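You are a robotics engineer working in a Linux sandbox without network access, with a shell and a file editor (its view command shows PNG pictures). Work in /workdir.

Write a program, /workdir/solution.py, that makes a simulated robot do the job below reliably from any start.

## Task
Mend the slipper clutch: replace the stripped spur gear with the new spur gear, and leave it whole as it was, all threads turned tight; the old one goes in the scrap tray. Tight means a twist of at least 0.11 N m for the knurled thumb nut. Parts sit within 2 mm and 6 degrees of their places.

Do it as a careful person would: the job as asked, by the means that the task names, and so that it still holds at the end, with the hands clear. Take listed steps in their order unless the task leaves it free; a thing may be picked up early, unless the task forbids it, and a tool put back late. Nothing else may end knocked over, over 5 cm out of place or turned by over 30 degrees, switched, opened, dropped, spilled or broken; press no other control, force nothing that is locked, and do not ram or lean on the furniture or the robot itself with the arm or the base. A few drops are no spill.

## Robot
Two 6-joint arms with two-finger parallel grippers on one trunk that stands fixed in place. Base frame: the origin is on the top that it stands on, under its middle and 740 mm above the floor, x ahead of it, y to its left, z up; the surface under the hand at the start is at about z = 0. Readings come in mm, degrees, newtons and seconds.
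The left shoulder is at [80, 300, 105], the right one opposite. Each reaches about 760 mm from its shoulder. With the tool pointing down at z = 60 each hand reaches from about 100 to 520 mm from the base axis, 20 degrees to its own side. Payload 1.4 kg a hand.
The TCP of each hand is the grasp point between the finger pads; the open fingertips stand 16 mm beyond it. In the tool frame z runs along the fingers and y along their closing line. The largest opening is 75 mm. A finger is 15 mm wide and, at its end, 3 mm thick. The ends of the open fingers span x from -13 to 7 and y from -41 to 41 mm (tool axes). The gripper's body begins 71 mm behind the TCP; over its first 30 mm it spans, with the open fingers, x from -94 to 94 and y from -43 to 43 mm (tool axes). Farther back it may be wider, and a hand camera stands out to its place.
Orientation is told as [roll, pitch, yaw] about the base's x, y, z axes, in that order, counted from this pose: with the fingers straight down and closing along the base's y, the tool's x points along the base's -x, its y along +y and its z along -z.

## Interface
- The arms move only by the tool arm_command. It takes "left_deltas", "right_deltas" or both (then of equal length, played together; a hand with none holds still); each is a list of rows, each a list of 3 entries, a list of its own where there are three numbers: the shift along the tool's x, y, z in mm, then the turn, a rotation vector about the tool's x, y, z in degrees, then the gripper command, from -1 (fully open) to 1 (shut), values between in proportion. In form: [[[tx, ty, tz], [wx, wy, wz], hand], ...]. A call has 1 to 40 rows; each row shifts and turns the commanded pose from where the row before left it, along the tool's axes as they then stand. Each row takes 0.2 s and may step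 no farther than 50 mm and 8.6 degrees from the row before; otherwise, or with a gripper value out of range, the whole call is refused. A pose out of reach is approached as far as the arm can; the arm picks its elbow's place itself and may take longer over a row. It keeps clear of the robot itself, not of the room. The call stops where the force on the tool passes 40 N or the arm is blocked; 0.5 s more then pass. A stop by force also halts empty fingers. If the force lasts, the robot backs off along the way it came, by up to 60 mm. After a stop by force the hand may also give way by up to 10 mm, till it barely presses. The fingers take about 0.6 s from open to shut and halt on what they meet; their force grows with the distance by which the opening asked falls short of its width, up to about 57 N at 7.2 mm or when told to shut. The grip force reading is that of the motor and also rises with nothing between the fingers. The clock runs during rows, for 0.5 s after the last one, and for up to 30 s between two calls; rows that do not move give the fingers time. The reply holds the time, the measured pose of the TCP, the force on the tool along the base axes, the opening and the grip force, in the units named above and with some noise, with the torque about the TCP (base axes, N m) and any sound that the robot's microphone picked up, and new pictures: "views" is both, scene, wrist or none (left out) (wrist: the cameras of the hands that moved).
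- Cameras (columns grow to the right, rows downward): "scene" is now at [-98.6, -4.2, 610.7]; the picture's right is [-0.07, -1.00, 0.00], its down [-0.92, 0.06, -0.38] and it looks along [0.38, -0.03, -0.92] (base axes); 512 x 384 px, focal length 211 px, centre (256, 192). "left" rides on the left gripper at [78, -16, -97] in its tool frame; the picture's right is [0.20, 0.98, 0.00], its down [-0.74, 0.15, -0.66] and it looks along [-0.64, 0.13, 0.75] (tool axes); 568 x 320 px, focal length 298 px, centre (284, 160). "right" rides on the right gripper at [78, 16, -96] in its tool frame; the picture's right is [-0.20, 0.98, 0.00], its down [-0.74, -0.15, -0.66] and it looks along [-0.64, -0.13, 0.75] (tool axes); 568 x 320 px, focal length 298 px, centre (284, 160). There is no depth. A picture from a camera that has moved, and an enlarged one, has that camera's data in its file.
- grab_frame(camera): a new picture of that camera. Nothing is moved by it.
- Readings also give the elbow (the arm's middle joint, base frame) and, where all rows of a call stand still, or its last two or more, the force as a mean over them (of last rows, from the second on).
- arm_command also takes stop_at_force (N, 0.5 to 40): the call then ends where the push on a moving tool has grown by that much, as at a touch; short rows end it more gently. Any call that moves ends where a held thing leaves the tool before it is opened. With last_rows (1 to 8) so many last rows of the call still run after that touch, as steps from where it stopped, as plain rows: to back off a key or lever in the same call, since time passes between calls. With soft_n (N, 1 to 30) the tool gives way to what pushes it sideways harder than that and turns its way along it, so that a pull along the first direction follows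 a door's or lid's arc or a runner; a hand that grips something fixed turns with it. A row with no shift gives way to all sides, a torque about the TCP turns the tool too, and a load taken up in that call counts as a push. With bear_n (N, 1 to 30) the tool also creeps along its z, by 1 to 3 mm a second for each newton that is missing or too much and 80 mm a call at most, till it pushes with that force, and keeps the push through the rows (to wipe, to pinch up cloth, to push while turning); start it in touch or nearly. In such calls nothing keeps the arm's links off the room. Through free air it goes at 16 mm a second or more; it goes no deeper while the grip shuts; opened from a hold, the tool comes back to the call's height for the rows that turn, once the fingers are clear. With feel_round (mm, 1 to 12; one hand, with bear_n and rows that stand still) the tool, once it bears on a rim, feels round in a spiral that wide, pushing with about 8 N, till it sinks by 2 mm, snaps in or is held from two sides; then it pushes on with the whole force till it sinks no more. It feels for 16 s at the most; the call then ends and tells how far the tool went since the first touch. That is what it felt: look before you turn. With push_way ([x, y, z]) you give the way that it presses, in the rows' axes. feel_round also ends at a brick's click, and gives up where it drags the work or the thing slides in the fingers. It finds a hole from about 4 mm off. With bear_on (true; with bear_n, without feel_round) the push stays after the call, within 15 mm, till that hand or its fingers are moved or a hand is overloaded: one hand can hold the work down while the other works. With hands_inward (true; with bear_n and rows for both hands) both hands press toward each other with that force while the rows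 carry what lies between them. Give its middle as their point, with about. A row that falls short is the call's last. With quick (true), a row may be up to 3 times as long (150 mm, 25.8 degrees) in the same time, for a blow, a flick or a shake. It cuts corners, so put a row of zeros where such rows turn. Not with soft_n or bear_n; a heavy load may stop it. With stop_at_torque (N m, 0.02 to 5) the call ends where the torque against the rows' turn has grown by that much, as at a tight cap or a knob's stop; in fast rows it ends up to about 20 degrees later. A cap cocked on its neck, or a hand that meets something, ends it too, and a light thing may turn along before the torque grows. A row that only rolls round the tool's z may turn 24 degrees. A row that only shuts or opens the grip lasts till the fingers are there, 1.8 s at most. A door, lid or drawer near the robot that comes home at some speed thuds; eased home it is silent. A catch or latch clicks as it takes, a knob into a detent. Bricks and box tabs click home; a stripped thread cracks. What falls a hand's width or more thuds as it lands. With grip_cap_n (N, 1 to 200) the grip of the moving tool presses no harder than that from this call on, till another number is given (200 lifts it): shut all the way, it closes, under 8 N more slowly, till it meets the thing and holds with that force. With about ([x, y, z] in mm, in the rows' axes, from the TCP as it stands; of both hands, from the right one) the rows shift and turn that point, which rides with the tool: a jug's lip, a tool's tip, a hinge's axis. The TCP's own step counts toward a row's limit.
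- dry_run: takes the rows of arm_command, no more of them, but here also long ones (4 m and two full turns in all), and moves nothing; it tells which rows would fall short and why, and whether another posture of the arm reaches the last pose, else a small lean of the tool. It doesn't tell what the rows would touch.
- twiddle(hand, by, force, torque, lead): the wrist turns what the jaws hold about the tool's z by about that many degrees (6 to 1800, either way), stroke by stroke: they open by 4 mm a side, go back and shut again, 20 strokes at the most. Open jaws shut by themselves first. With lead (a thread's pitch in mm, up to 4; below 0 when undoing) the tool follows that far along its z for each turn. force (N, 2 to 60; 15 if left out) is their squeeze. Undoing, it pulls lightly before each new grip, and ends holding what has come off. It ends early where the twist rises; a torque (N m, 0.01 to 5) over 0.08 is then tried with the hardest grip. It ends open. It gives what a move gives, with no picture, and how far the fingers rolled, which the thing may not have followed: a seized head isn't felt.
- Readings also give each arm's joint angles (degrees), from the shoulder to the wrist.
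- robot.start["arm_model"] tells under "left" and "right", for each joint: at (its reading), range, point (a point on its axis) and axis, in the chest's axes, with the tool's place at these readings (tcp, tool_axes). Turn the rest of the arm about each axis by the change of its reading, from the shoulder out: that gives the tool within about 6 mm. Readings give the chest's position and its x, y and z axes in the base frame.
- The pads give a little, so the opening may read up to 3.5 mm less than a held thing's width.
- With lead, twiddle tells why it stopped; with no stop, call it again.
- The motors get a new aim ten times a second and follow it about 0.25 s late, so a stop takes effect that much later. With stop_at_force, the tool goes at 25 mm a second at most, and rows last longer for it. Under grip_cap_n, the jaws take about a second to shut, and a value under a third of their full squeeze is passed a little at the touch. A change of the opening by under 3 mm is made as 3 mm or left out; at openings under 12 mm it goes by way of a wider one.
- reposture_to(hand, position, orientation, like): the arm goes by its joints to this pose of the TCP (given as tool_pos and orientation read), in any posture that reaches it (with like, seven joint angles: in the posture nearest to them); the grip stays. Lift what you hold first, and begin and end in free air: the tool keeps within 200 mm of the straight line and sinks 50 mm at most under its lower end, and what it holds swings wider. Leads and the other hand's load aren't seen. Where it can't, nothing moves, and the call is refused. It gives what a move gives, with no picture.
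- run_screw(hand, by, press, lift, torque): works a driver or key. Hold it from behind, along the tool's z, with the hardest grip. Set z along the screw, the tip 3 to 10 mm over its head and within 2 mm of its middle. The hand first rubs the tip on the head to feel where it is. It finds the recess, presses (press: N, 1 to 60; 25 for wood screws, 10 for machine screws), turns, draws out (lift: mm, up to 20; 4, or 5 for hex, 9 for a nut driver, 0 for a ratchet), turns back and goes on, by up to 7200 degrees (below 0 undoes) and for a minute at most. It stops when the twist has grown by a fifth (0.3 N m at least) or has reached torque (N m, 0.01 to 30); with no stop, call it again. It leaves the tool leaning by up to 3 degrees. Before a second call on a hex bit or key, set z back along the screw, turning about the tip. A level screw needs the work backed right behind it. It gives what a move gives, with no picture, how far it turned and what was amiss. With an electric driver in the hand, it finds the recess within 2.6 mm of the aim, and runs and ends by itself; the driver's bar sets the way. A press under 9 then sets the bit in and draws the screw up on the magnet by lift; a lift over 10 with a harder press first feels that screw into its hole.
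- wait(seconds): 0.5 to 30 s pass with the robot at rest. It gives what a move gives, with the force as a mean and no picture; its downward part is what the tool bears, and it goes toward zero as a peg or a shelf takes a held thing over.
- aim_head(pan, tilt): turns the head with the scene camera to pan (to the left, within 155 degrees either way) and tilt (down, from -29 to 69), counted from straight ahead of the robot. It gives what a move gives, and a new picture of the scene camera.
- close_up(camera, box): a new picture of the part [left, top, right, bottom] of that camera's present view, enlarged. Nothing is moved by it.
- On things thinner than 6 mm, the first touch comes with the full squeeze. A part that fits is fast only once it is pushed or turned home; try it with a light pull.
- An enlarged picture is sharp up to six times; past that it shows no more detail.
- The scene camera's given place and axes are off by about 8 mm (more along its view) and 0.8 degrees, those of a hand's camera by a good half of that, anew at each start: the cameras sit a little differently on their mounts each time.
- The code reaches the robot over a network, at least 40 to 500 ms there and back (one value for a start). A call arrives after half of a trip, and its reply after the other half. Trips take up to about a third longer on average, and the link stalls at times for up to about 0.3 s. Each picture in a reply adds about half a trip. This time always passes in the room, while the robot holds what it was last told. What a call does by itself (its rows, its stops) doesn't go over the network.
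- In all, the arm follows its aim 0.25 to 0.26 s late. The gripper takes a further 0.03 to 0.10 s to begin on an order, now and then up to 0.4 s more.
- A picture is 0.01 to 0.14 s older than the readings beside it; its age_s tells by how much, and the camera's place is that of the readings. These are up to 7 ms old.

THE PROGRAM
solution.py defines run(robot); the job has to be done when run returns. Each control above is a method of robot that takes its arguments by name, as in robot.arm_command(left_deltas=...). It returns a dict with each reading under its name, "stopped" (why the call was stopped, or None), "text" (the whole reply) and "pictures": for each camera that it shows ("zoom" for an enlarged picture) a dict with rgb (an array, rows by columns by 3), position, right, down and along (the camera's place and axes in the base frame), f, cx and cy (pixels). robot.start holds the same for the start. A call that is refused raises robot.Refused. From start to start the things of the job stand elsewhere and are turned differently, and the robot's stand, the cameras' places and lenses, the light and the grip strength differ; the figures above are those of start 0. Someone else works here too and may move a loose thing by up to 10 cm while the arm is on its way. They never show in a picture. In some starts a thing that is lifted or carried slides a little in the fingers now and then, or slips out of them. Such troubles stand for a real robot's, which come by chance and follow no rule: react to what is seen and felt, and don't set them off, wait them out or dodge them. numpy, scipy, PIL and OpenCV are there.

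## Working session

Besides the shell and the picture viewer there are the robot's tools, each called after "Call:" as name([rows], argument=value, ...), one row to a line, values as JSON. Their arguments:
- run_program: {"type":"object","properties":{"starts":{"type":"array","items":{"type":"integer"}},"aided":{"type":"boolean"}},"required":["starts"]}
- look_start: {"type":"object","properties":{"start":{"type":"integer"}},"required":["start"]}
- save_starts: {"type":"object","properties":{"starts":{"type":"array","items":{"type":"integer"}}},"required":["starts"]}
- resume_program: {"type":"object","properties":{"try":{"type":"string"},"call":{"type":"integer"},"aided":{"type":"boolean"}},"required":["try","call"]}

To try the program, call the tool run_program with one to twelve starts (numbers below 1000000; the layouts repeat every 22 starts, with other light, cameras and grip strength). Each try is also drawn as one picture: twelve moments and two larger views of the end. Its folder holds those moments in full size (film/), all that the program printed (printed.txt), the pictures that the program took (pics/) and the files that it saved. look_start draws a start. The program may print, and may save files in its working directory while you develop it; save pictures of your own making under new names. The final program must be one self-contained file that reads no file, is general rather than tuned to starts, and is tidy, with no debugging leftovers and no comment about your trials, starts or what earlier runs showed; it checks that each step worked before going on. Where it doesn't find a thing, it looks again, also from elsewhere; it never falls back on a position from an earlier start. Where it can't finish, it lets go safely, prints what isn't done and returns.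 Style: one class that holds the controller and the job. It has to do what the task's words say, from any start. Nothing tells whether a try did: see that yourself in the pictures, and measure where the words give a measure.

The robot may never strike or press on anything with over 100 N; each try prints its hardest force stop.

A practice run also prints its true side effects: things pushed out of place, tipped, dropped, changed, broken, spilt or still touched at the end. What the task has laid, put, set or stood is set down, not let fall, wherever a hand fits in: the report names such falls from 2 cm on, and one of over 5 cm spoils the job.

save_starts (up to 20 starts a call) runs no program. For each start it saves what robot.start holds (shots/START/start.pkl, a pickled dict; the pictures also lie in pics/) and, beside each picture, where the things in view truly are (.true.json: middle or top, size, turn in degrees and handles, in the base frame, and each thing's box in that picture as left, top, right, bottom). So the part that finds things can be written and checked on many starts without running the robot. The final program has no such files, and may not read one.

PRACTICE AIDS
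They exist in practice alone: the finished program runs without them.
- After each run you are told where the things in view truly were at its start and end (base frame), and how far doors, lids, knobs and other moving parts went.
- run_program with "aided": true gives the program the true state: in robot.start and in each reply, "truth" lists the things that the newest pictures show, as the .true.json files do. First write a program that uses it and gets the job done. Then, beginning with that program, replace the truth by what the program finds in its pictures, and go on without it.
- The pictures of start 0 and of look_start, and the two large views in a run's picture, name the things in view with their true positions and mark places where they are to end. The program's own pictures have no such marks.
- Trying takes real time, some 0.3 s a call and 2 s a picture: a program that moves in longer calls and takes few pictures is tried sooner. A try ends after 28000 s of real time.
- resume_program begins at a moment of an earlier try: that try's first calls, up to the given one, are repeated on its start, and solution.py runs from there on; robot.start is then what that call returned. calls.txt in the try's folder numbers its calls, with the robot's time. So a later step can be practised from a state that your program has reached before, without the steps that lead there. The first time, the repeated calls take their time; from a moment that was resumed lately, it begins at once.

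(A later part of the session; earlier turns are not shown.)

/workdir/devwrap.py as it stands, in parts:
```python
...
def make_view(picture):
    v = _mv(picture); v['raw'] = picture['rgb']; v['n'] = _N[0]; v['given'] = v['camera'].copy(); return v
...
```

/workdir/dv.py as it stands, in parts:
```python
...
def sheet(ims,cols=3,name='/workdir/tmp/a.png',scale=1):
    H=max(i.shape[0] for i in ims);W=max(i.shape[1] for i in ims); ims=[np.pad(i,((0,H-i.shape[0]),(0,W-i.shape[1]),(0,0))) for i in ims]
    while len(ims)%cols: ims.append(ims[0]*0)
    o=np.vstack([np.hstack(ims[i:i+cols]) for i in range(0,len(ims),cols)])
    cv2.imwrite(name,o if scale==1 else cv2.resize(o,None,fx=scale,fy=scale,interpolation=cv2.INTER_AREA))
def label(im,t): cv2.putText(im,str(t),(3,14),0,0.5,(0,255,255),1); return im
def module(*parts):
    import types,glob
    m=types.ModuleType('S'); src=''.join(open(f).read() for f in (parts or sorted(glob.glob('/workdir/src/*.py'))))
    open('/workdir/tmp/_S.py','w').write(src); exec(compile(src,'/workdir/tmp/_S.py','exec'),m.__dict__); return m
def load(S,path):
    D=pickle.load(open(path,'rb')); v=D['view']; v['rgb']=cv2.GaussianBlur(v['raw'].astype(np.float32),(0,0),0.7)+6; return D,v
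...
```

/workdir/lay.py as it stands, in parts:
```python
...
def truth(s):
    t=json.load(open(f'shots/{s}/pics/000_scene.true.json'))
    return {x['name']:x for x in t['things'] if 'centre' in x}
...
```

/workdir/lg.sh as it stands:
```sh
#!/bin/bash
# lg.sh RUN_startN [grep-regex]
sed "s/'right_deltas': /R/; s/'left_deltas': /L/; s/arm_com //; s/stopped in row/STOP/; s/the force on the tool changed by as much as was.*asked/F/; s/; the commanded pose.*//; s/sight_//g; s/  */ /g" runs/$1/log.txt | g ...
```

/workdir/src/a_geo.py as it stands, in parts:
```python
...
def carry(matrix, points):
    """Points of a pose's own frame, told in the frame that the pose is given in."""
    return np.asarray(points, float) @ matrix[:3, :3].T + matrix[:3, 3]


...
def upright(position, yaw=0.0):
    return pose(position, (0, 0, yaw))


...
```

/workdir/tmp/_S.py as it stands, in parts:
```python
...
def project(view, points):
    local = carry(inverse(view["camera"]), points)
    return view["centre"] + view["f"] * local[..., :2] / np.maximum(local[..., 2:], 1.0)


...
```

```bash
cd /workdir; for s in 40 44 43; do W=200 ./lg.sh 028_start$s | grep -v dry_run | grep -B5 -A1 'TRUTH leaflet' | head -24; echo; done;  W=200 ./lg.sh 028_start45 | grep -v dry_run | grep -B8 -A22 -m1 '!!!'; W=200 ./lg.sh 028_start59 | grep -v dry_run | grep -B8 -A3 -m1 '!!!'
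```

```text
[191 394s] {L3} [352.4, 338.6, 48.9] [0.1, 3.0, 10.3] F [0.1, -0.8, -2.5] T [0.0, -0.03, 0.02] w 30.7 0.0 
[191 394s] CHECKPOINT gear
[191 394s] >>> handle right stripped gear
[193 399s] {L14} [203.7, 316.5, 219.4] [-1.3, -26.3, 10.4] F [0.2, -1.8, -1.9] T [0.02, 0.08, 0.07] w 30.7 0.0 
[194 400s] {L2} [204.8, 302.4, 220.0] [-1.3, -26.6, 4.3] F [-1.0, 0.4, 0.3] T [0.01, 0.06, -0.04] w 30.7 0.0 
[195 402s] TRUTH leaflet ([453.0, -72.0, 133.0], -132.0, 0) -> ([419.0, -60.0, 133.0], -141.0, 0)
[195 402s] {R8} [211.9, -301.0, 220.3] [0.0, -28.1, 0.4] F [0.1, 1.6, -0.4] T [-0.05, -0.07, -0.03] w 75.1 0.1 

[205 409s] {L3} [115.7, 113.3, 50.3] [0.5, -1.5, -74.3] F [0.6, 0.2, -0.7] T [-0.05, -0.02, -0.01] w 30.6 0.1 
[205 409s] CHECKPOINT gear
[205 409s] >>> handle right stripped gear
[207 412s] {L10} [107.2, 146.0, 229.3] [1.5, -31.5, -74.1] F [-1.4, -0.2, 1.4] T [0.04, -0.01, 0.05] w 30.6 0.0 
[208 415s] {L11} [223.4, 301.0, 229.3] [1.2, -31.7, -1.5] F [-0.6, 0.5, -1.1] T [0.01, -0.05, -0.03] w 30.6 0.1 
[209 417s] TRUTH leaflet ([465.0, -81.0, 133.0], -146.0, 0) -> ([458.0, -76.0, 133.0], -147.0, 0)
[209 417s] {R6} [209.3, -299.2, 219.6] [0.1, -28.1, 0.0] F [-1.2, -0.7, -2.2] T [0.0, -0.03, 0.0] w 75.0 0.1 


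[148 298s] {R2} [312.1, -123.3, 136.9] [-2.1, -2.6, 134.6] F [-1.3, -0.9, -0.5] T [0.02, -0.05, 0.01] w 18.6 34.0 
[149 298s] f022 held<take_off share 0.98 moved [ 0.2 0.02 0.39 -0.6 0.35 0. ] at [ 0.1 -0.1 19. -20.4]
[149 298s] f023 held<take_off share 0.98 moved [ 0.1 0.09 0.56 -1.39 0.94 0. ] at [ 0.2 -0.2 18.8 -20.4]
[149 298s] >>> lay_aside thumb nut
[149 298s] >>> map_table
[150 299s] aim_hea {'pan': 0, 'tilt': 62} [312.2, -123.3, 136.9] [-2.2, -2.6, 134.6] F [0.1, -1.1, -0.7] T [0.02, 0.01, -0.01] w 18.6 33.4 
[150 299s] <<< map_table True
[152 302s] {R25} [237.1, -142.1, 150.0] [-0.7, -2.8, 120.7] F [0.8, 0.8, 0.7] T [-0.03, 0.03, 0.04] w 0.0 14.7 STOP 7 (right hand): the held thing left the tool
[152 302s] !!! lay_aside the thumb nut slipped out of the fingers
[153 304s] TRUTH knurled thumb nut ([315.0, -131.0, 115.0], -50.0, 0) -> ([181.0, -239.0, 10.0], -45.0, 90)
[153 304s] {R4} [237.0, -142.3, 149.9] [-0.7, -2.9, 120.6] F [0.3, 1.2, 0.4] T [0.01, 0.01, 0.02] w 14.0 0.1 
[153 304s] CHECKPOINT recover
[153 304s] >>> recover thumb nut
[154 305s] {R4} [237.0, -142.4, 149.9] [-0.7, -2.8, 120.6] F [-0.1, -0.1, -0.3] T [0.0, -0.03, 0.03] w 75.0 0.2 
[154 305s] >>> seek_again thumb nut
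[156 309s] {R16} [184.3, -189.1, 148.8] [2.6, -1.9, 41.1] F [0.3, 0.1, -0.3] T [-0.02, 0.01, 0.0] w 75.0 0.1 
[156 309s] >>> seek thumb nut
[159 309s] f024 seek<seek_again share 0.00 moved [0. 0. 0. 0. 0. 0.] at [ 347.3 -155.8 0. -0. ]
[164 309s] f025 seek<seek_again share 0.44 moved [ 1.72 -2.47 -1.21 -0. -0. 0. ] at [ 173.7 -241.7 -1.2 0. ]
[172 309s] <<< seek None
[174 316s] {R13} [238.9, -212.0, 149.0] [-0.1, -3.3, 90.8] F [-2.2, -1.0, -0.8] T [0.04, -0.02, -0.03] w 75.0 0.0 
[174 316s] >>> seek thumb nut
[188 316s] <<< seek None
[190 324s] {R20} [168.0, -131.3, 150.9] [3.2, 0.9, -8.8] F [0.6, -0.2, 0.9] T [0.0, 0.01, 0.02] w 75.0 0.1 
[190 324s] >>> seek thumb nut
[194 324s] f026 seek<seek_again share 0.27 moved [ 6. -0.99 -6.63 0.01 0.02 0. ] at [ 177.9 -245.6 -6.6 -0. ]
[204 324s] <<< seek None
[206 331s] {R16} [142.8, -166.9, 220.6] [1.7, -29.6, 57.0] F [-0.7, -1.4, -1.5] T [-0.01, -0.06, 0.01] w 75.0 0.0 
[207 334s] {R9} [217.7, -293.6, 221.8] [1.9, -29.8, 1.4] F [-0.3, 1.2, -0.7] T [-0.02, 0.0, -0.05] w 75.0 0.2 
[207 334s] >>> map_table
[208 335s] aim_hea {'pan': 0, 'tilt': 62} [217.8, -294.0, 221.8] [1.8, -29.8, 1.3] F [-0.8, 1.1, -0.3] T [-0.01, -0.03, 0.0] w 75.0 0.1 
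[262 478s] TRUTH slipper plate ([358.0, -386.0, 6.0], -86.0, 0) -> ([420.0, -425.0, 6.0], -88.0, 0)
[262 478s] {R6, 'stop_at_force': 5} [358.3, -386.1, 40.4] [0.3, 0.4, -18.8] F [-0.3, -0.4, 0.4] T [-0.03, 0.0, 0.0] w 35.0 0.2 
[263 479s] {R3, 'stop_at_force': 5} [357.5, -386.1, 27.8] [0.3, 0.4, -18.8] F [0.9, -0.1, 1.0] T [-0.04, 0.04, 0.0] w 35.0 0.2 
[264 480s] {R1} [357.6, -386.0, 26.5] [0.3, 0.2, -18.8] F [0.6, -0.7, -0.3] T [0.0, 0.06, 0.02] w 35.0 0.2 
[265 481s] {R1} [357.9, -386.2, 26.9] [0.3, 0.1, -19.1] F [0.5, -0.6, -1.5] T [-0.03, 0.04, 0.02] w 35.0 0.1 
[266 482s] {R1} [358.5, -385.4, 27.1] [0.3, 0.1, -19.1] F [-0.4, -0.1, -0.6] T [-0.03, -0.01, 0.04] w 35.0 0.0 
[267 482s] f059 pick_up share 0.00 moved [0. 0. 0. 0. 0. 0.] at [ 353.7 -396.3 0.8 -87.7]
[267 482s] f060 pick_up share 0.00 moved [0. 0. 0. 0. 0. 0.] at [ 353.7 -396.3 0.8 -87.7]
[267 482s] !!! pick_up the slipper plate is not between the fingers
[267 482s] CHECKPOINT recover
[267 482s] >>> recover slipper plate
[268 484s] {R7} [359.3, -385.7, 149.3] [0.3, -0.4, -19.4] F [-2.9, 1.8, -1.0] T [-0.02, 0.0, 0.0] w 35.0 0.0 
```

```bash
cd /workdir && cat > t24.py <<'E'
import dv, lay, pickle, numpy as np, cv2
m=dv.module(); globals().update({k:v for k,v in vars(m).items() if not k.startswith('__')})
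ims=[]
for s in (0,18,11):
    st=pickle.load(open(f'shots/{s}/start.pkl','rb')); L=lay.truth(s)['leaflet']; P=upright((*L['centre'][:2],0),L['yaw'])
    for cam in ('scene','right'):
        v=make_view(st['pictures'][cam]); k=1.2 if cam=='right' else 1
        im=st['pictures'][cam]['rgb'][:,:,::-1].copy(); im=cv2.convertScaleAbs(im,alpha=min(2.5,130/im.mean()))
        if cam=='scene': im=cv2.resize(im[0:200,200:512],None,fx=2.2,fy=2.2,interpolation=cv2.INTER_CUBIC); tf=lambda p:(p-(200,0))*2.2
        else: im=cv2.resize(im,None,fx=k,fy=k); tf=lambda p:p*k
        for x in (-210,210):
            tri=carry(P,[(x,-96,0),(x,0,265),(x,96,0)])
            cv2.polylines(im,[np.clip(tf(project(v,tri)),-5000,5000).astype(np.int32)],True,(0,255,0),1)
        ims.append(dv.label(im,s))
dv.sheet(ims,2)
E
python3 t24.py
```

```text
(no output)
```

View /workdir/tmp/a.png

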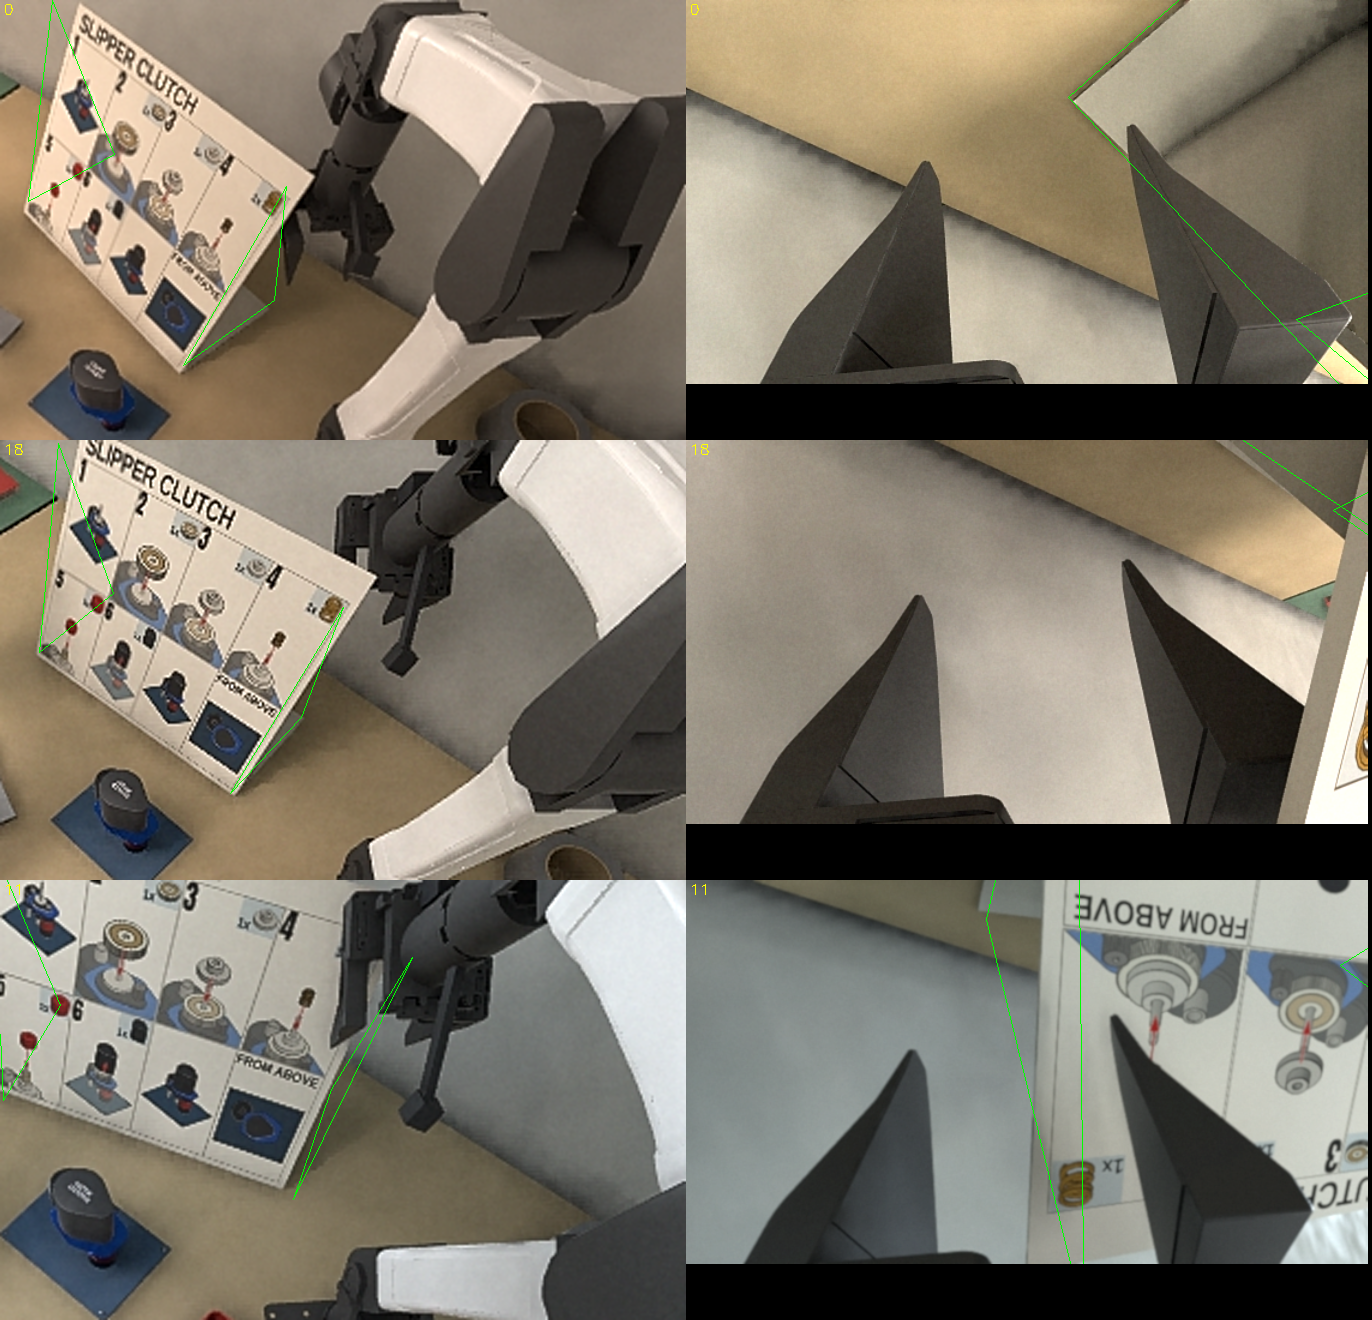

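View /workdir/runs/028_start40/film.png

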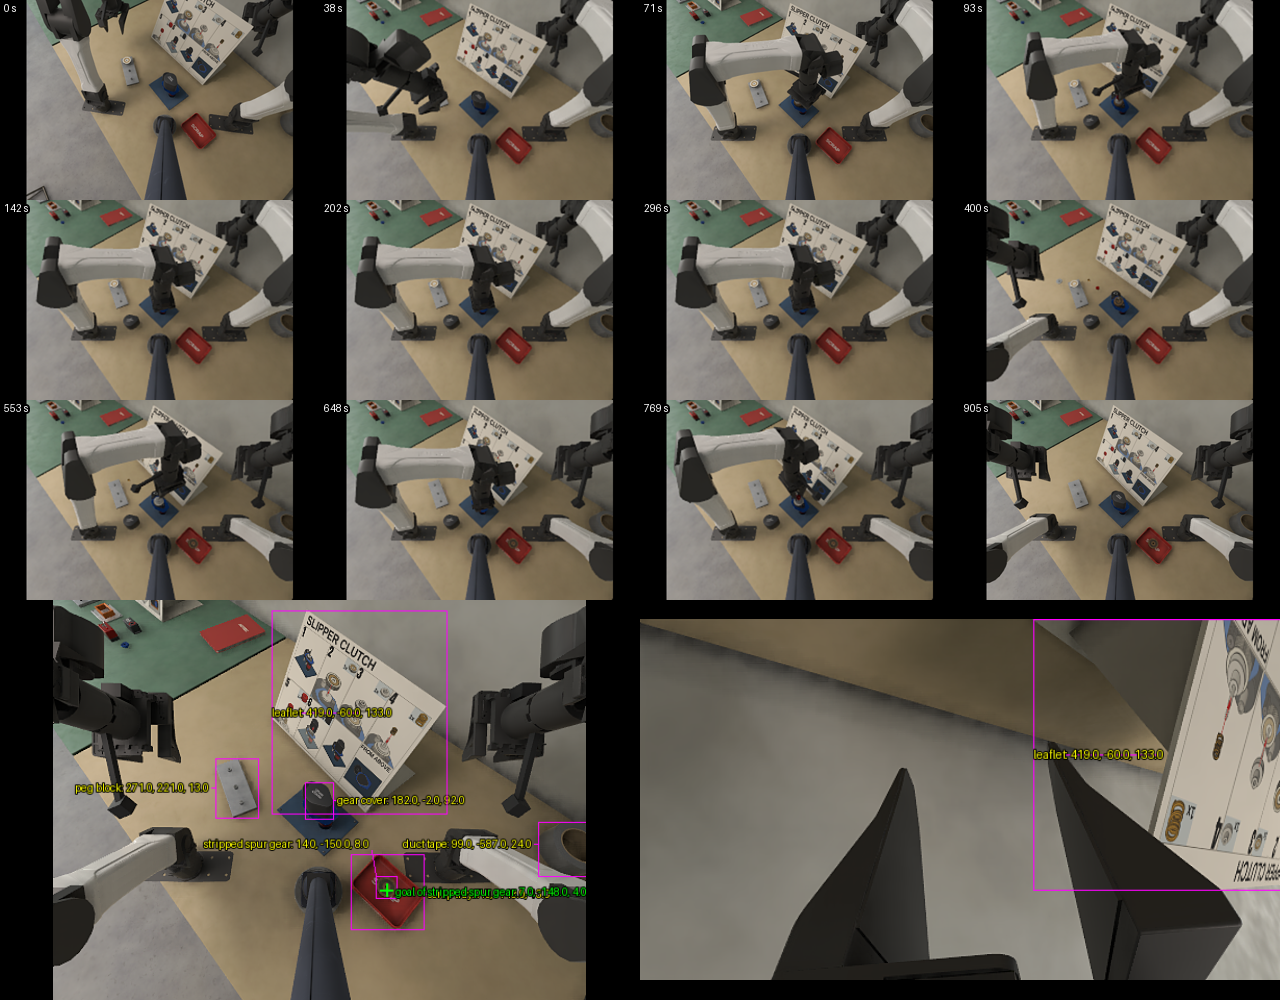

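```bash
cd /workdir && ls && wc -l src/*.py
```

```text
__pycache__
ba.py
devwrap.py
dv.py
fits.py
full.py
hist.py
kin.py
lay.py
lg.sh
lib0.py
mk.sh
old
pics
probe1.py
runs
shots
show.py
solution.py
src
start0
t1.py
t10.py
t11.py
t12.py
t13.py
t14.py
t15.py
t16.py
t17.py
t18.py
t19.py
t2.py
t20.py
t21.py
t22.py
t23.py
t24.py
t3.py
t4.py
t5.py
t6.py
t7.py
t8.py
t9.py
tmp
  137 src/a_geo.py
   45 src/b_arm.py
  209 src/c_vis.py
   77 src/d_shapes.py
  953 src/e_ctl.py
 1421 total
```

```bash
cd /workdir && cat src/a_geo.py src/b_arm.py
```

```text
"""Mend the slipper clutch: swap its stripped spur gear for the new one and rebuild it.

All lengths are in mm and all angles in degrees. Poses are 4 x 4 matrices. Things are found by
fitting the outlines of their known shapes to the pictures, and the errors of the arms and of the
camera mounts are learnt from the same pictures while the job goes on.
"""
from types import SimpleNamespace

import cv2
import numpy as np
from numpy.lib.stride_tricks import sliding_window_view
from scipy.spatial.transform import Rotation

# ---------------------------------------------------------------------------------------------
# Poses
# ---------------------------------------------------------------------------------------------

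POINTING_DOWN = np.diag([-1.0, 1.0, -1.0, 1.0])


def pose(position=(0, 0, 0), turn=(0, 0, 0)):
    """The pose with this position and rotation vector."""
    matrix = np.eye(4)
    matrix[:3, :3] = cv2.Rodrigues(np.radians(np.asarray(turn, float)))[0]
    matrix[:3, 3] = position
    return matrix


def inverse(matrix):
    result = np.eye(4)
    result[:3, :3] = matrix[:3, :3].T
    result[:3, 3] = -matrix[:3, :3].T @ matrix[:3, 3]
    return result


def carry(matrix, points):
    """Points of a pose's own frame, told in the frame that the pose is given in."""
    return np.asarray(points, float) @ matrix[:3, :3].T + matrix[:3, 3]


def turn_of(matrix):
    return Rotation.from_matrix(matrix[:3, :3]).as_rotvec(degrees=True)


def offset_of(start, end):
    """The shift and the turn that lead from one pose to another, in the first one's axes."""
    step = inverse(start) @ end
    return np.r_[step[:3, 3], turn_of(step)]


def between(start, end, share):
    offset = offset_of(start, end) * share
    return start @ pose(offset[:3], offset[3:])


def nearest_on(line, target):
    """The pose nearest to the target on a line through poses."""
    poses = (between(start, end, share) for start, end in zip(line, line[1:]) for share in np.linspace(0, 1, 11))
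    return min(poses, key=lambda step: norm(offset_of(step, target)))


def raised(matrix, by):
    return pose((0, 0, by)) @ matrix


def variances(*spreads):
    return np.diag(np.square(np.array(spreads, float)))


def upright(position, yaw=0.0):
    return pose(position, (0, 0, yaw))


def yaw_of(matrix):
    """Heading of an upright thing, or of a tool that points down."""
    return np.degrees(np.arctan2(-matrix[0, 1], matrix[1, 1]))


def tool_pose(position, yaw, lean=0.0):
    """The tool pointing down; with a lean, the fingers point away from the hand's camera."""
    return upright(position, yaw) @ POINTING_DOWN @ pose(turn=(0, -lean, 0))


def wrap(angle):
    return (angle + 180.0) % 360.0 - 180.0


def bearing(vector):
    return np.degrees(np.arctan2(vector[1], vector[0]))


def heading(angle):
    return np.array([np.cos(np.radians(angle)), np.sin(np.radians(angle))])


def norm(vector):
    return float(np.linalg.norm(vector))


def apart(first, second):
    """The level distance between two poses."""
    return norm(first[:2, 3] - second[:2, 3])


def ring(radius, centre=(0, 0), count=48):
    angles = np.linspace(0, 2 * np.pi, count, endpoint=False)
    return np.c_[np.cos(angles), np.sin(angles)] * radius + centre


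def rounded(centres, radius):
    """Outline of a convex shape whose corners are arcs round these centres."""
    return hull_of(np.vstack([ring(radius, centre, 36) for centre in centres]))


def oblong(half_x, half_y, radius):
    corners = [(i * (half_x - radius), j * (half_y - radius)) for i in (-1, 1) for j in (-1, 1)]
    return rounded(corners, radius)


def hull_order(points):
    return cv2.convexHull(points.astype(np.float32), returnPoints=False)[:, 0]


def hull_of(points):
    return points[hull_order(points)]


def prism(outline, bottom, top):
    return np.vstack([np.c_[outline, np.full(len(outline), z)] for z in (bottom, top)])


def outside_by(polygon, points):
    """How far points lie outside a convex polygon that is in the order of hull_of."""
    sides = np.roll(polygon, -1, 0) - polygon
    normals = np.c_[sides[:, 1], -sides[:, 0]] / (np.hypot(*sides.T)[:, None] + 1e-9)
    return (points @ normals.T - (polygon * normals).sum(1)).max(-1)


# ---------------------------------------------------------------------------------------------
# Arm kinematics
# ---------------------------------------------------------------------------------------------

MOVING_JOINTS = [0, 1, 3, 4, 5, 6]


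def read_chain(model, chest):
    """The arm's six moving joints, in the base frame."""
    axes = np.array(model["axis"])[MOVING_JOINTS] @ chest[:3, :3].T
    tool = pose(model["tcp"])
    tool[:3, :3] = Rotation.from_matrix(np.array(model["tool_axes"]).T).as_matrix()
    return {"at": np.array(model["at"])[MOVING_JOINTS],
            "range": np.array(model["range"])[MOVING_JOINTS],
            "axes": axes / np.linalg.norm(axes, axis=1, keepdims=True),
            "points": carry(chest, np.array(model["point"])[MOVING_JOINTS]),
            "tool": chest @ tool}


def forward(chain, joints):
    """The tool's pose, and each joint's axis and a point on it, at these joint angles."""
    moved, axes, points = np.eye(4), [], []
    for axis, point, change in zip(chain["axes"], chain["points"], joints - chain["at"]):
        axes.append(moved[:3, :3] @ axis)
        points.append(carry(moved, point))
        step = pose(turn=axis * change)
        step[:3, 3] = point - step[:3, :3] @ point
        moved = moved @ step
    return moved @ chain["tool"], np.array(axes), np.array(points)


def backward(chain, target, joints):
    """Joint angles for a tool pose, sought from the given ones; None where there are none."""
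    for _ in range(40):
        tool, axes, points = forward(chain, joints)
        error = np.r_[target[:3, 3] - tool[:3, 3], 3.5 * turn_of(target @ inverse(tool))]
        if norm(error) < 0.02:
            return joints
        slopes = np.vstack([np.radians(np.cross(axes, tool[:3, 3] - points)).T, 3.5 * axes.T])
        step = np.linalg.solve(slopes.T @ slopes + 1e-3 * np.eye(6), slopes.T @ error)
        joints = joints + step * min(1.0, 20 / np.abs(step).max())
    return None
```

```bash
cd /workdir && cat src/c_vis.py src/d_shapes.py
```

```text
# ---------------------------------------------------------------------------------------------
# Fitting shapes to pictures
# ---------------------------------------------------------------------------------------------

EDGE_VARIANCE = 1.5     # square pixels


def make_view(picture):
    """A picture with its camera's pose and its lens."""
    camera = pose(picture["position"])
    camera[:3, :3] = Rotation.from_matrix(np.c_[picture["right"], picture["down"], picture["along"]]).as_matrix()
    rgb = cv2.GaussianBlur(picture["rgb"].astype(np.float32), (0, 0), 0.7) + 6.0
    return {"camera": camera, "f": picture["f"], "rgb": rgb, "hidden": [],
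            "centre": np.array([picture["cx"], picture["cy"]]) - 0.5}


def channel_of(rgb, name):
    """A measure of colour that hardly depends on the strength of the light."""
    red, green, blue = rgb[..., 0], rgb[..., 1], rgb[..., 2]
    if name == "blue":
        return (blue - red) / (blue + red)
    if name == "grey":
        return -np.abs(blue - red) / (blue + red)
    if name == "red":
        return (red - green) / (red + green)
    return np.log(red + green + blue) / 2


def project(view, points):
    local = carry(inverse(view["camera"]), points)
    return view["centre"] + view["f"] * local[..., :2] / np.maximum(local[..., 2:], 1.0)


def in_picture(view, pixels, border=0):
    height, width = view["rgb"].shape[:2]
    return (pixels > border).all(-1) & (pixels < (width - 1 - border, height - 1 - border)).all(-1)


def sight(view, pixels, height):
    """Where the rays through these pixels meet the level plane at this height."""
    flat = (np.asarray(pixels, float) - view["centre"]) / view["f"]
    rays = np.concatenate([flat, np.ones_like(flat[..., :1])], -1) @ view["camera"][:3, :3].T
    origin = view["camera"][:3, 3]
    return origin + rays * (height - origin[2]) / np.minimum(rays[..., 2:], -1e-3)


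def sample(image, pixels):
    flat = pixels.reshape(len(pixels), -1, 2).astype(np.float32)
    values = cv2.remap(image, flat, None, cv2.INTER_LINEAR, borderMode=cv2.BORDER_REPLICATE)
    return values.reshape(pixels.shape[:-1] + image.shape[2:])


def solid(points, hides=True, **steps):
    """A convex body. Across its outline, one of the named channels is higher inside by its step."""
    return {"points": points, "steps": steps, "hides": hides}


def points_of(shape):
    return np.vstack([body["points"] for body in shape])


def outline_marks(view, shape, place, spacing):
    """Marks along the visible outlines of a shape, whose solids are listed from back to front."""
    in_front, marks = list(view["hidden"]), []
    for body in reversed(shape):
        pixels = project(view, carry(place, body["points"]))
        order = hull_order(pixels)
        polygon, corners = pixels[order], body["points"][order]
        if body["steps"]:
            sides = np.roll(polygon, -1, 0) - polygon
            lengths = np.hypot(*sides.T) + 1e-9
            ends = np.cumsum(lengths)
            along = np.arange(0.5, ends[-1], max(min(spacing, ends[-1] / 24), ends[-1] / 600))
            side = np.searchsorted(ends, along)
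            share = (1 - (ends[side] - along) / lengths[side])[:, None]
            points = corners[side] * (1 - share) + np.roll(corners, -1, 0)[side] * share
            normals = np.c_[sides[side, 1], -sides[side, 0]] / lengths[side, None]
            at = project(view, carry(place, points))
            seen = in_picture(view, at, 4)
            for cover in in_front:
                seen &= outside_by(cover, at) > 4
            if seen.any():
                marks.append((body, points[seen], at[seen], normals[seen]))
        if body["hides"]:
            in_front.append(polygon)
    return marks


def edges_of(view, body, at, normals, reach):
    """Offsets along the normals to the nearest edges that look like this body's, with their trust.

    An edge is chosen by the body's own channels and then placed by its whole change of colour.
    """
    blur, margin = 1.0 + reach / 12, 9
    steps = np.arange(-reach - margin, reach + margin + 1)
    tangents = normals[:, ::-1] * (1, -1)
    grid = (at[:, None, None] + normals[:, None, None] * steps[None, :, None, None]
            + tangents[:, None, None] * np.arange(-2, 3)[None, None, :, None])
    colours = sample(view["rgb"], grid).mean(2)
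    taps = np.arange(1 - margin, margin)
    kernel = -taps * np.exp(-taps ** 2 / (2.0 * blur ** 2))
    kernel /= kernel[taps < 0].sum()
    strength = np.max([sliding_window_view(channel_of(colours, name), len(taps), axis=1) @ kernel / step
                       for name, step in body["steps"].items()], 0)
    before, here, after = strength[:, :-2], strength[:, 1:-1], strength[:, 2:]
    merit = np.sqrt(np.clip(here, 0, 3)) * (1 - 0.4 * (steps[margin:-margin] / reach) ** 2)
    merit *= (here >= before) & (here > after)
    rows, best = np.arange(len(at)), merit.argmax(1)
    trust = np.clip(2 * here[rows, best] - 0.6, 0, 1) * (merit[rows, best] > 0)
    near = colours[rows[:, None], best[:, None] + margin + np.arange(-5, 6)]
    change = np.einsum("nkc,nc->nk", near, near[:, :3].mean(1) - near[:, -3:].mean(1))
    fall = change[:, 1:-3] - change[:, 3:-1]
    peak = fall[:, 1:-1].argmax(1) + 1
    left, top, right = (fall[rows, peak + k] for k in (-1, 0, 1))
    fine = np.clip((left - right) / (2 * np.minimum(left - 2 * top + right, -1e-6)), -0.5, 0.5)
    return best - reach + peak - 3 + fine, trust


def best_shift(view, marks, reach):
    """The shift in the picture that lays most marks on edges of the right kind, and their number."""
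    stride = max(1, reach // 12)
    steps = np.arange(-reach, reach + 1, stride)
    shifts = np.stack(np.meshgrid(steps, steps), -1).reshape(-1, 2)
    gap = 1.5 * stride
    score = np.zeros(len(shifts))
    for body, _, at, normals in marks:
        inner, outer = ((at + side * gap * normals)[:, None] + shifts for side in (-1, 1))
        strengths = []
        for name, step in body["steps"].items():
            if (name, stride) not in view:
                view[name, stride] = channel_of(cv2.GaussianBlur(view["rgb"], (0, 0), gap / 2.5), name)
            strengths.append((sample(view[name, stride], inner) - sample(view[name, stride], outer)) / step)
        score += np.clip(np.max(strengths, 0), -0.5, 1.0).sum(0)
    return shifts[np.argmax(score)].astype(float), score.max()


def scale_at(view, point):
    """Pixels to the mm."""
    return view["f"] / norm(view["camera"][:3, 3] - point)


def likely_places(view, shape, guesses, search):
    """Slide a shape up to search mm from each guess. Gives distinct places, the likeliest first."""
    found, places = [], []
    for guess in guesses:
        middle = carry(guess, points_of(shape).mean(0))
        marks = outline_marks(view, shape, guess, 9)
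        count = sum(len(mark[1]) for mark in marks)
        if count >= 12:
            shift, score = best_shift(view, marks, int(search * scale_at(view, middle)) + 1)
            slid = sight(view, project(view, middle) + shift, middle[2]) - middle
            found.append((score / (count + 12), pose(slid) @ guess))
    for score, place in sorted(found, key=lambda entry: -entry[0]):
        if score > 0.3 and all(apart(place, other) > search for other in places):
            places.append(place)
    return places


def edge_offsets(view, marks, reach):
    found = [edges_of(view, body, at, normals, reach) for body, _, at, normals in marks]
    return np.concatenate([f[0] for f in found]), np.concatenate([f[1] for f in found])


def edge_slopes(view, marks, place):
    """How each mark moves along its normal as the shape shifts and turns in its own axes."""
    points = np.vstack([mark[1] for mark in marks])
    normals = np.vstack([mark[3] for mark in marks])
    seen_from = inverse(view["camera"]) @ place
    local = carry(seen_from, points)
    pull = np.c_[normals, -(normals * local[:, :2]).sum(1) / local[:, 2]] * view["f"] / local[:, 2:]
    pull = pull @ seen_from[:3, :3]
    return np.c_[pull, np.radians(np.cross(points, pull))]


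def fit_shape(view, shape, guess, spread, search, rough):
    """The pose of a shape that best fits a view, starting from a guess.

    spread is the covariance of the guess (three shifts and three turns in the shape's axes),
    search how many mm off it may appear, and rough how many mm nearer or farther it may seem than
    it is. Gives the pose, the share of the outline that was confirmed and the information matrix
    of the measurement.
    """
    middle = points_of(shape).mean(0)
    ray = np.r_[middle - (inverse(guess) @ view["camera"])[:3, 3], 0, 0, 0]
    seeming = np.outer(ray, ray) * (rough / norm(ray)) ** 2
    place, prior = guess, np.linalg.inv(spread + seeming)
    sweep = int(search * scale_at(view, carry(guess, middle)))
    for reach in [None] * (sweep > 8) + [14, 14] * (sweep > 60) + [8, 8, 5, 3, 3]:
        marks = outline_marks(view, shape, place, 6 if reach else 9)
        if sum(len(mark[1]) for mark in marks) < 12:
            return guess, 0.0, np.zeros((6, 6))
        slopes = edge_slopes(view, marks, place)
        if reach:
            offsets, trust = edge_offsets(view, marks, reach)
        else:
            offsets = np.vstack([mark[3] for mark in marks]) @ best_shift(view, marks, sweep)[0]
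            trust = np.ones(len(offsets))
        change = np.zeros(6)
        for _ in range(8):
            misses = offsets - slopes @ change
            weights = (trust / (1 + (misses / (0.3 * reach)) ** 2) ** 2 if reach else trust) / EDGE_VARIANCE
            information = slopes.T @ (slopes * weights[:, None])
            pull = slopes.T @ (weights * offsets) - prior @ offset_of(guess, place)
            change = np.linalg.solve(information + prior, pull)
        place = place @ pose(change[:3], change[3:])
    change = spread @ prior @ offset_of(guess, place)
    share = float(np.mean((trust > 0.2) & (np.abs(misses) < 1.6)))
    return guess @ pose(change[:3], change[3:]), share, np.linalg.solve(np.eye(6) + information @ seeming, information)


# ---------------------------------------------------------------------------------------------
# The things' shapes. A part's origin is the middle of its underside, on its bore's axis.
# ---------------------------------------------------------------------------------------------

def disc(radius, bottom, top, centre=(0, 0)):
    return prism(ring(radius, centre), bottom, top)


def egg(radius, nose_radius, nose_at):
    return hull_of(np.vstack([ring(radius), ring(nose_radius, (nose_at, 0))]))


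def moved(shape, place):
    return [dict(body, points=carry(place, body["points"])) for body in shape]


def finger_shape(width):
    """Both fingers in the tool's frame: first their tips, then their upper parts."""
    tip = [(6, 0, 15.7), (6, 2.86, 15.7), (-4.64, 0, 15.7), (-4.64, 2.86, 15.7),
           (7.31, 2.16, 13.02), (7.31, 0, 13.02), (-17.3, 0, 1.32)]
    middle = [(7.17, 7.25, -12.26), (7.17, 0.41, -12.26), (-27.47, 0.41, -12.26)]
    root = [(8.33, 24.3, -55), (8.33, 2.68, -55), (-63.71, 2.68, -55)]
    return [solid((np.array(points) + (0, width / 2, 0)) * (1, side, 1), **steps)
            for points, steps in ((tip + middle, {"light": -0.25}), (middle + root, {}))
            for side in (-1, 1)]


def gear_shape(pad_step):
    """A spur gear is known by the friction pad on its face, for its teeth blur its outline."""
    return [solid(disc(21.5, 0, 8)), solid(disc(16.53, 8.2, 8.2), hides=False, blue=pad_step),
            solid(disc(8.85, 8.2, 8.2), hides=False, blue=-pad_step)]


def plate_shape(radius, **steps):
    return [solid(disc(17, 0, 3)), solid(disc(radius, 3.1, 3.2), blue=0.1, grey=0.15, **steps), solid(disc(8.4, 5, 12))]


def make_thing(name, shape, period=0, rough=0.0, seated=None, least_share=0.5, **handling):
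    """period is the turn after which it looks the same (0 if it is round), rough how many mm its
    distance may be misjudged by its outline, seated its shape as it shows on the shaft, and
    least_share how much of its outline has to be seen."""
    extent = np.ptp(points_of(shape), axis=0)
    return SimpleNamespace(name=name, shape=shape, seated=seated or shape, size=extent[:2].max(), height=extent[2],
                           period=period, rough=rough, least_share=least_share, **handling)


MOTOR_PLATE = rounded([(x, side * y) for x, y in ((-20, 12), (8, 20), (40, 10)) for side in (-1, 1)], 13)
CLUTCH = make_thing("clutch", [solid(prism(oblong(85, 62.2, 2), 0, 5.1), blue=0.3),
                               solid(disc(25, 8, 59, (-43, 22))),
                               solid(disc(15, 4, 60, (29, 0))),
                               solid(prism(MOTOR_PLATE, 60.4, 62.8), blue=0.25),
                               solid(disc(7.2, 71.2, 71.2, (-42.4, 22.2)), light=0.2),
                               solid(prism(egg(23.8, 9.1, 29.3), 62.8, 65.3), blue=-0.3),
                               solid(disc(7.5, 65, 81, (29.3, 0)))], period=360)
COILS = solid(disc(6.1, 1.6, 12.2), blue=-0.25)
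TRAY = make_thing("scrap tray", [solid(prism(oblong(65, 50, 12), 0, 25), red=0.25)], period=180, rough=5)

# The parts: their width in the grip, the height of their underside on the shaft, that of the
# fingertips above it, and how far the hand may be turned from the clutch's length beside them.
COVER = make_thing("gear cover", [solid(prism(egg(27.2, 12.8, 29), 0, 56.7), grey=0.15, light=-0.25)], period=360, rough=1,
                   width=53, seat=62.8, tips=14, leeway=0)
NUT = make_thing("thumb nut", [solid(disc(9.86, 0.5, 9.3), red=0.25)], rough=1,
                 width=20, seat=105.8, tips=2.5, leeway=90)
SPRING = make_thing("spring", [COILS], seated=[COILS, solid(disc(2.6, 14, 22.5))], rough=5,
                    width=13, seat=92, tips=3, leeway=90)
PLATE = make_thing("slipper plate", plate_shape(17.1), seated=plate_shape(17.22, light=-0.1), rough=2,
                   width=16.5, seat=80, tips=7, leeway=90)
OLD_GEAR = make_thing("stripped gear", gear_shape(0.15), rough=2, width=43, seat=72, tips=2.5, leeway=30)
NEW_GEAR = make_thing("new gear", gear_shape(-0.15), rough=2, width=43, seat=72, tips=1.5, leeway=30)

GRIPPER_BODY = prism(oblong(94, 43, 10), -101, -71)
SHAFT_TOP = 114.5
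THREAD_START = 111.3    # height of the nut's underside where the threads meet
PITCH = 0.8
TRAY_FLOOR = 5.0
```

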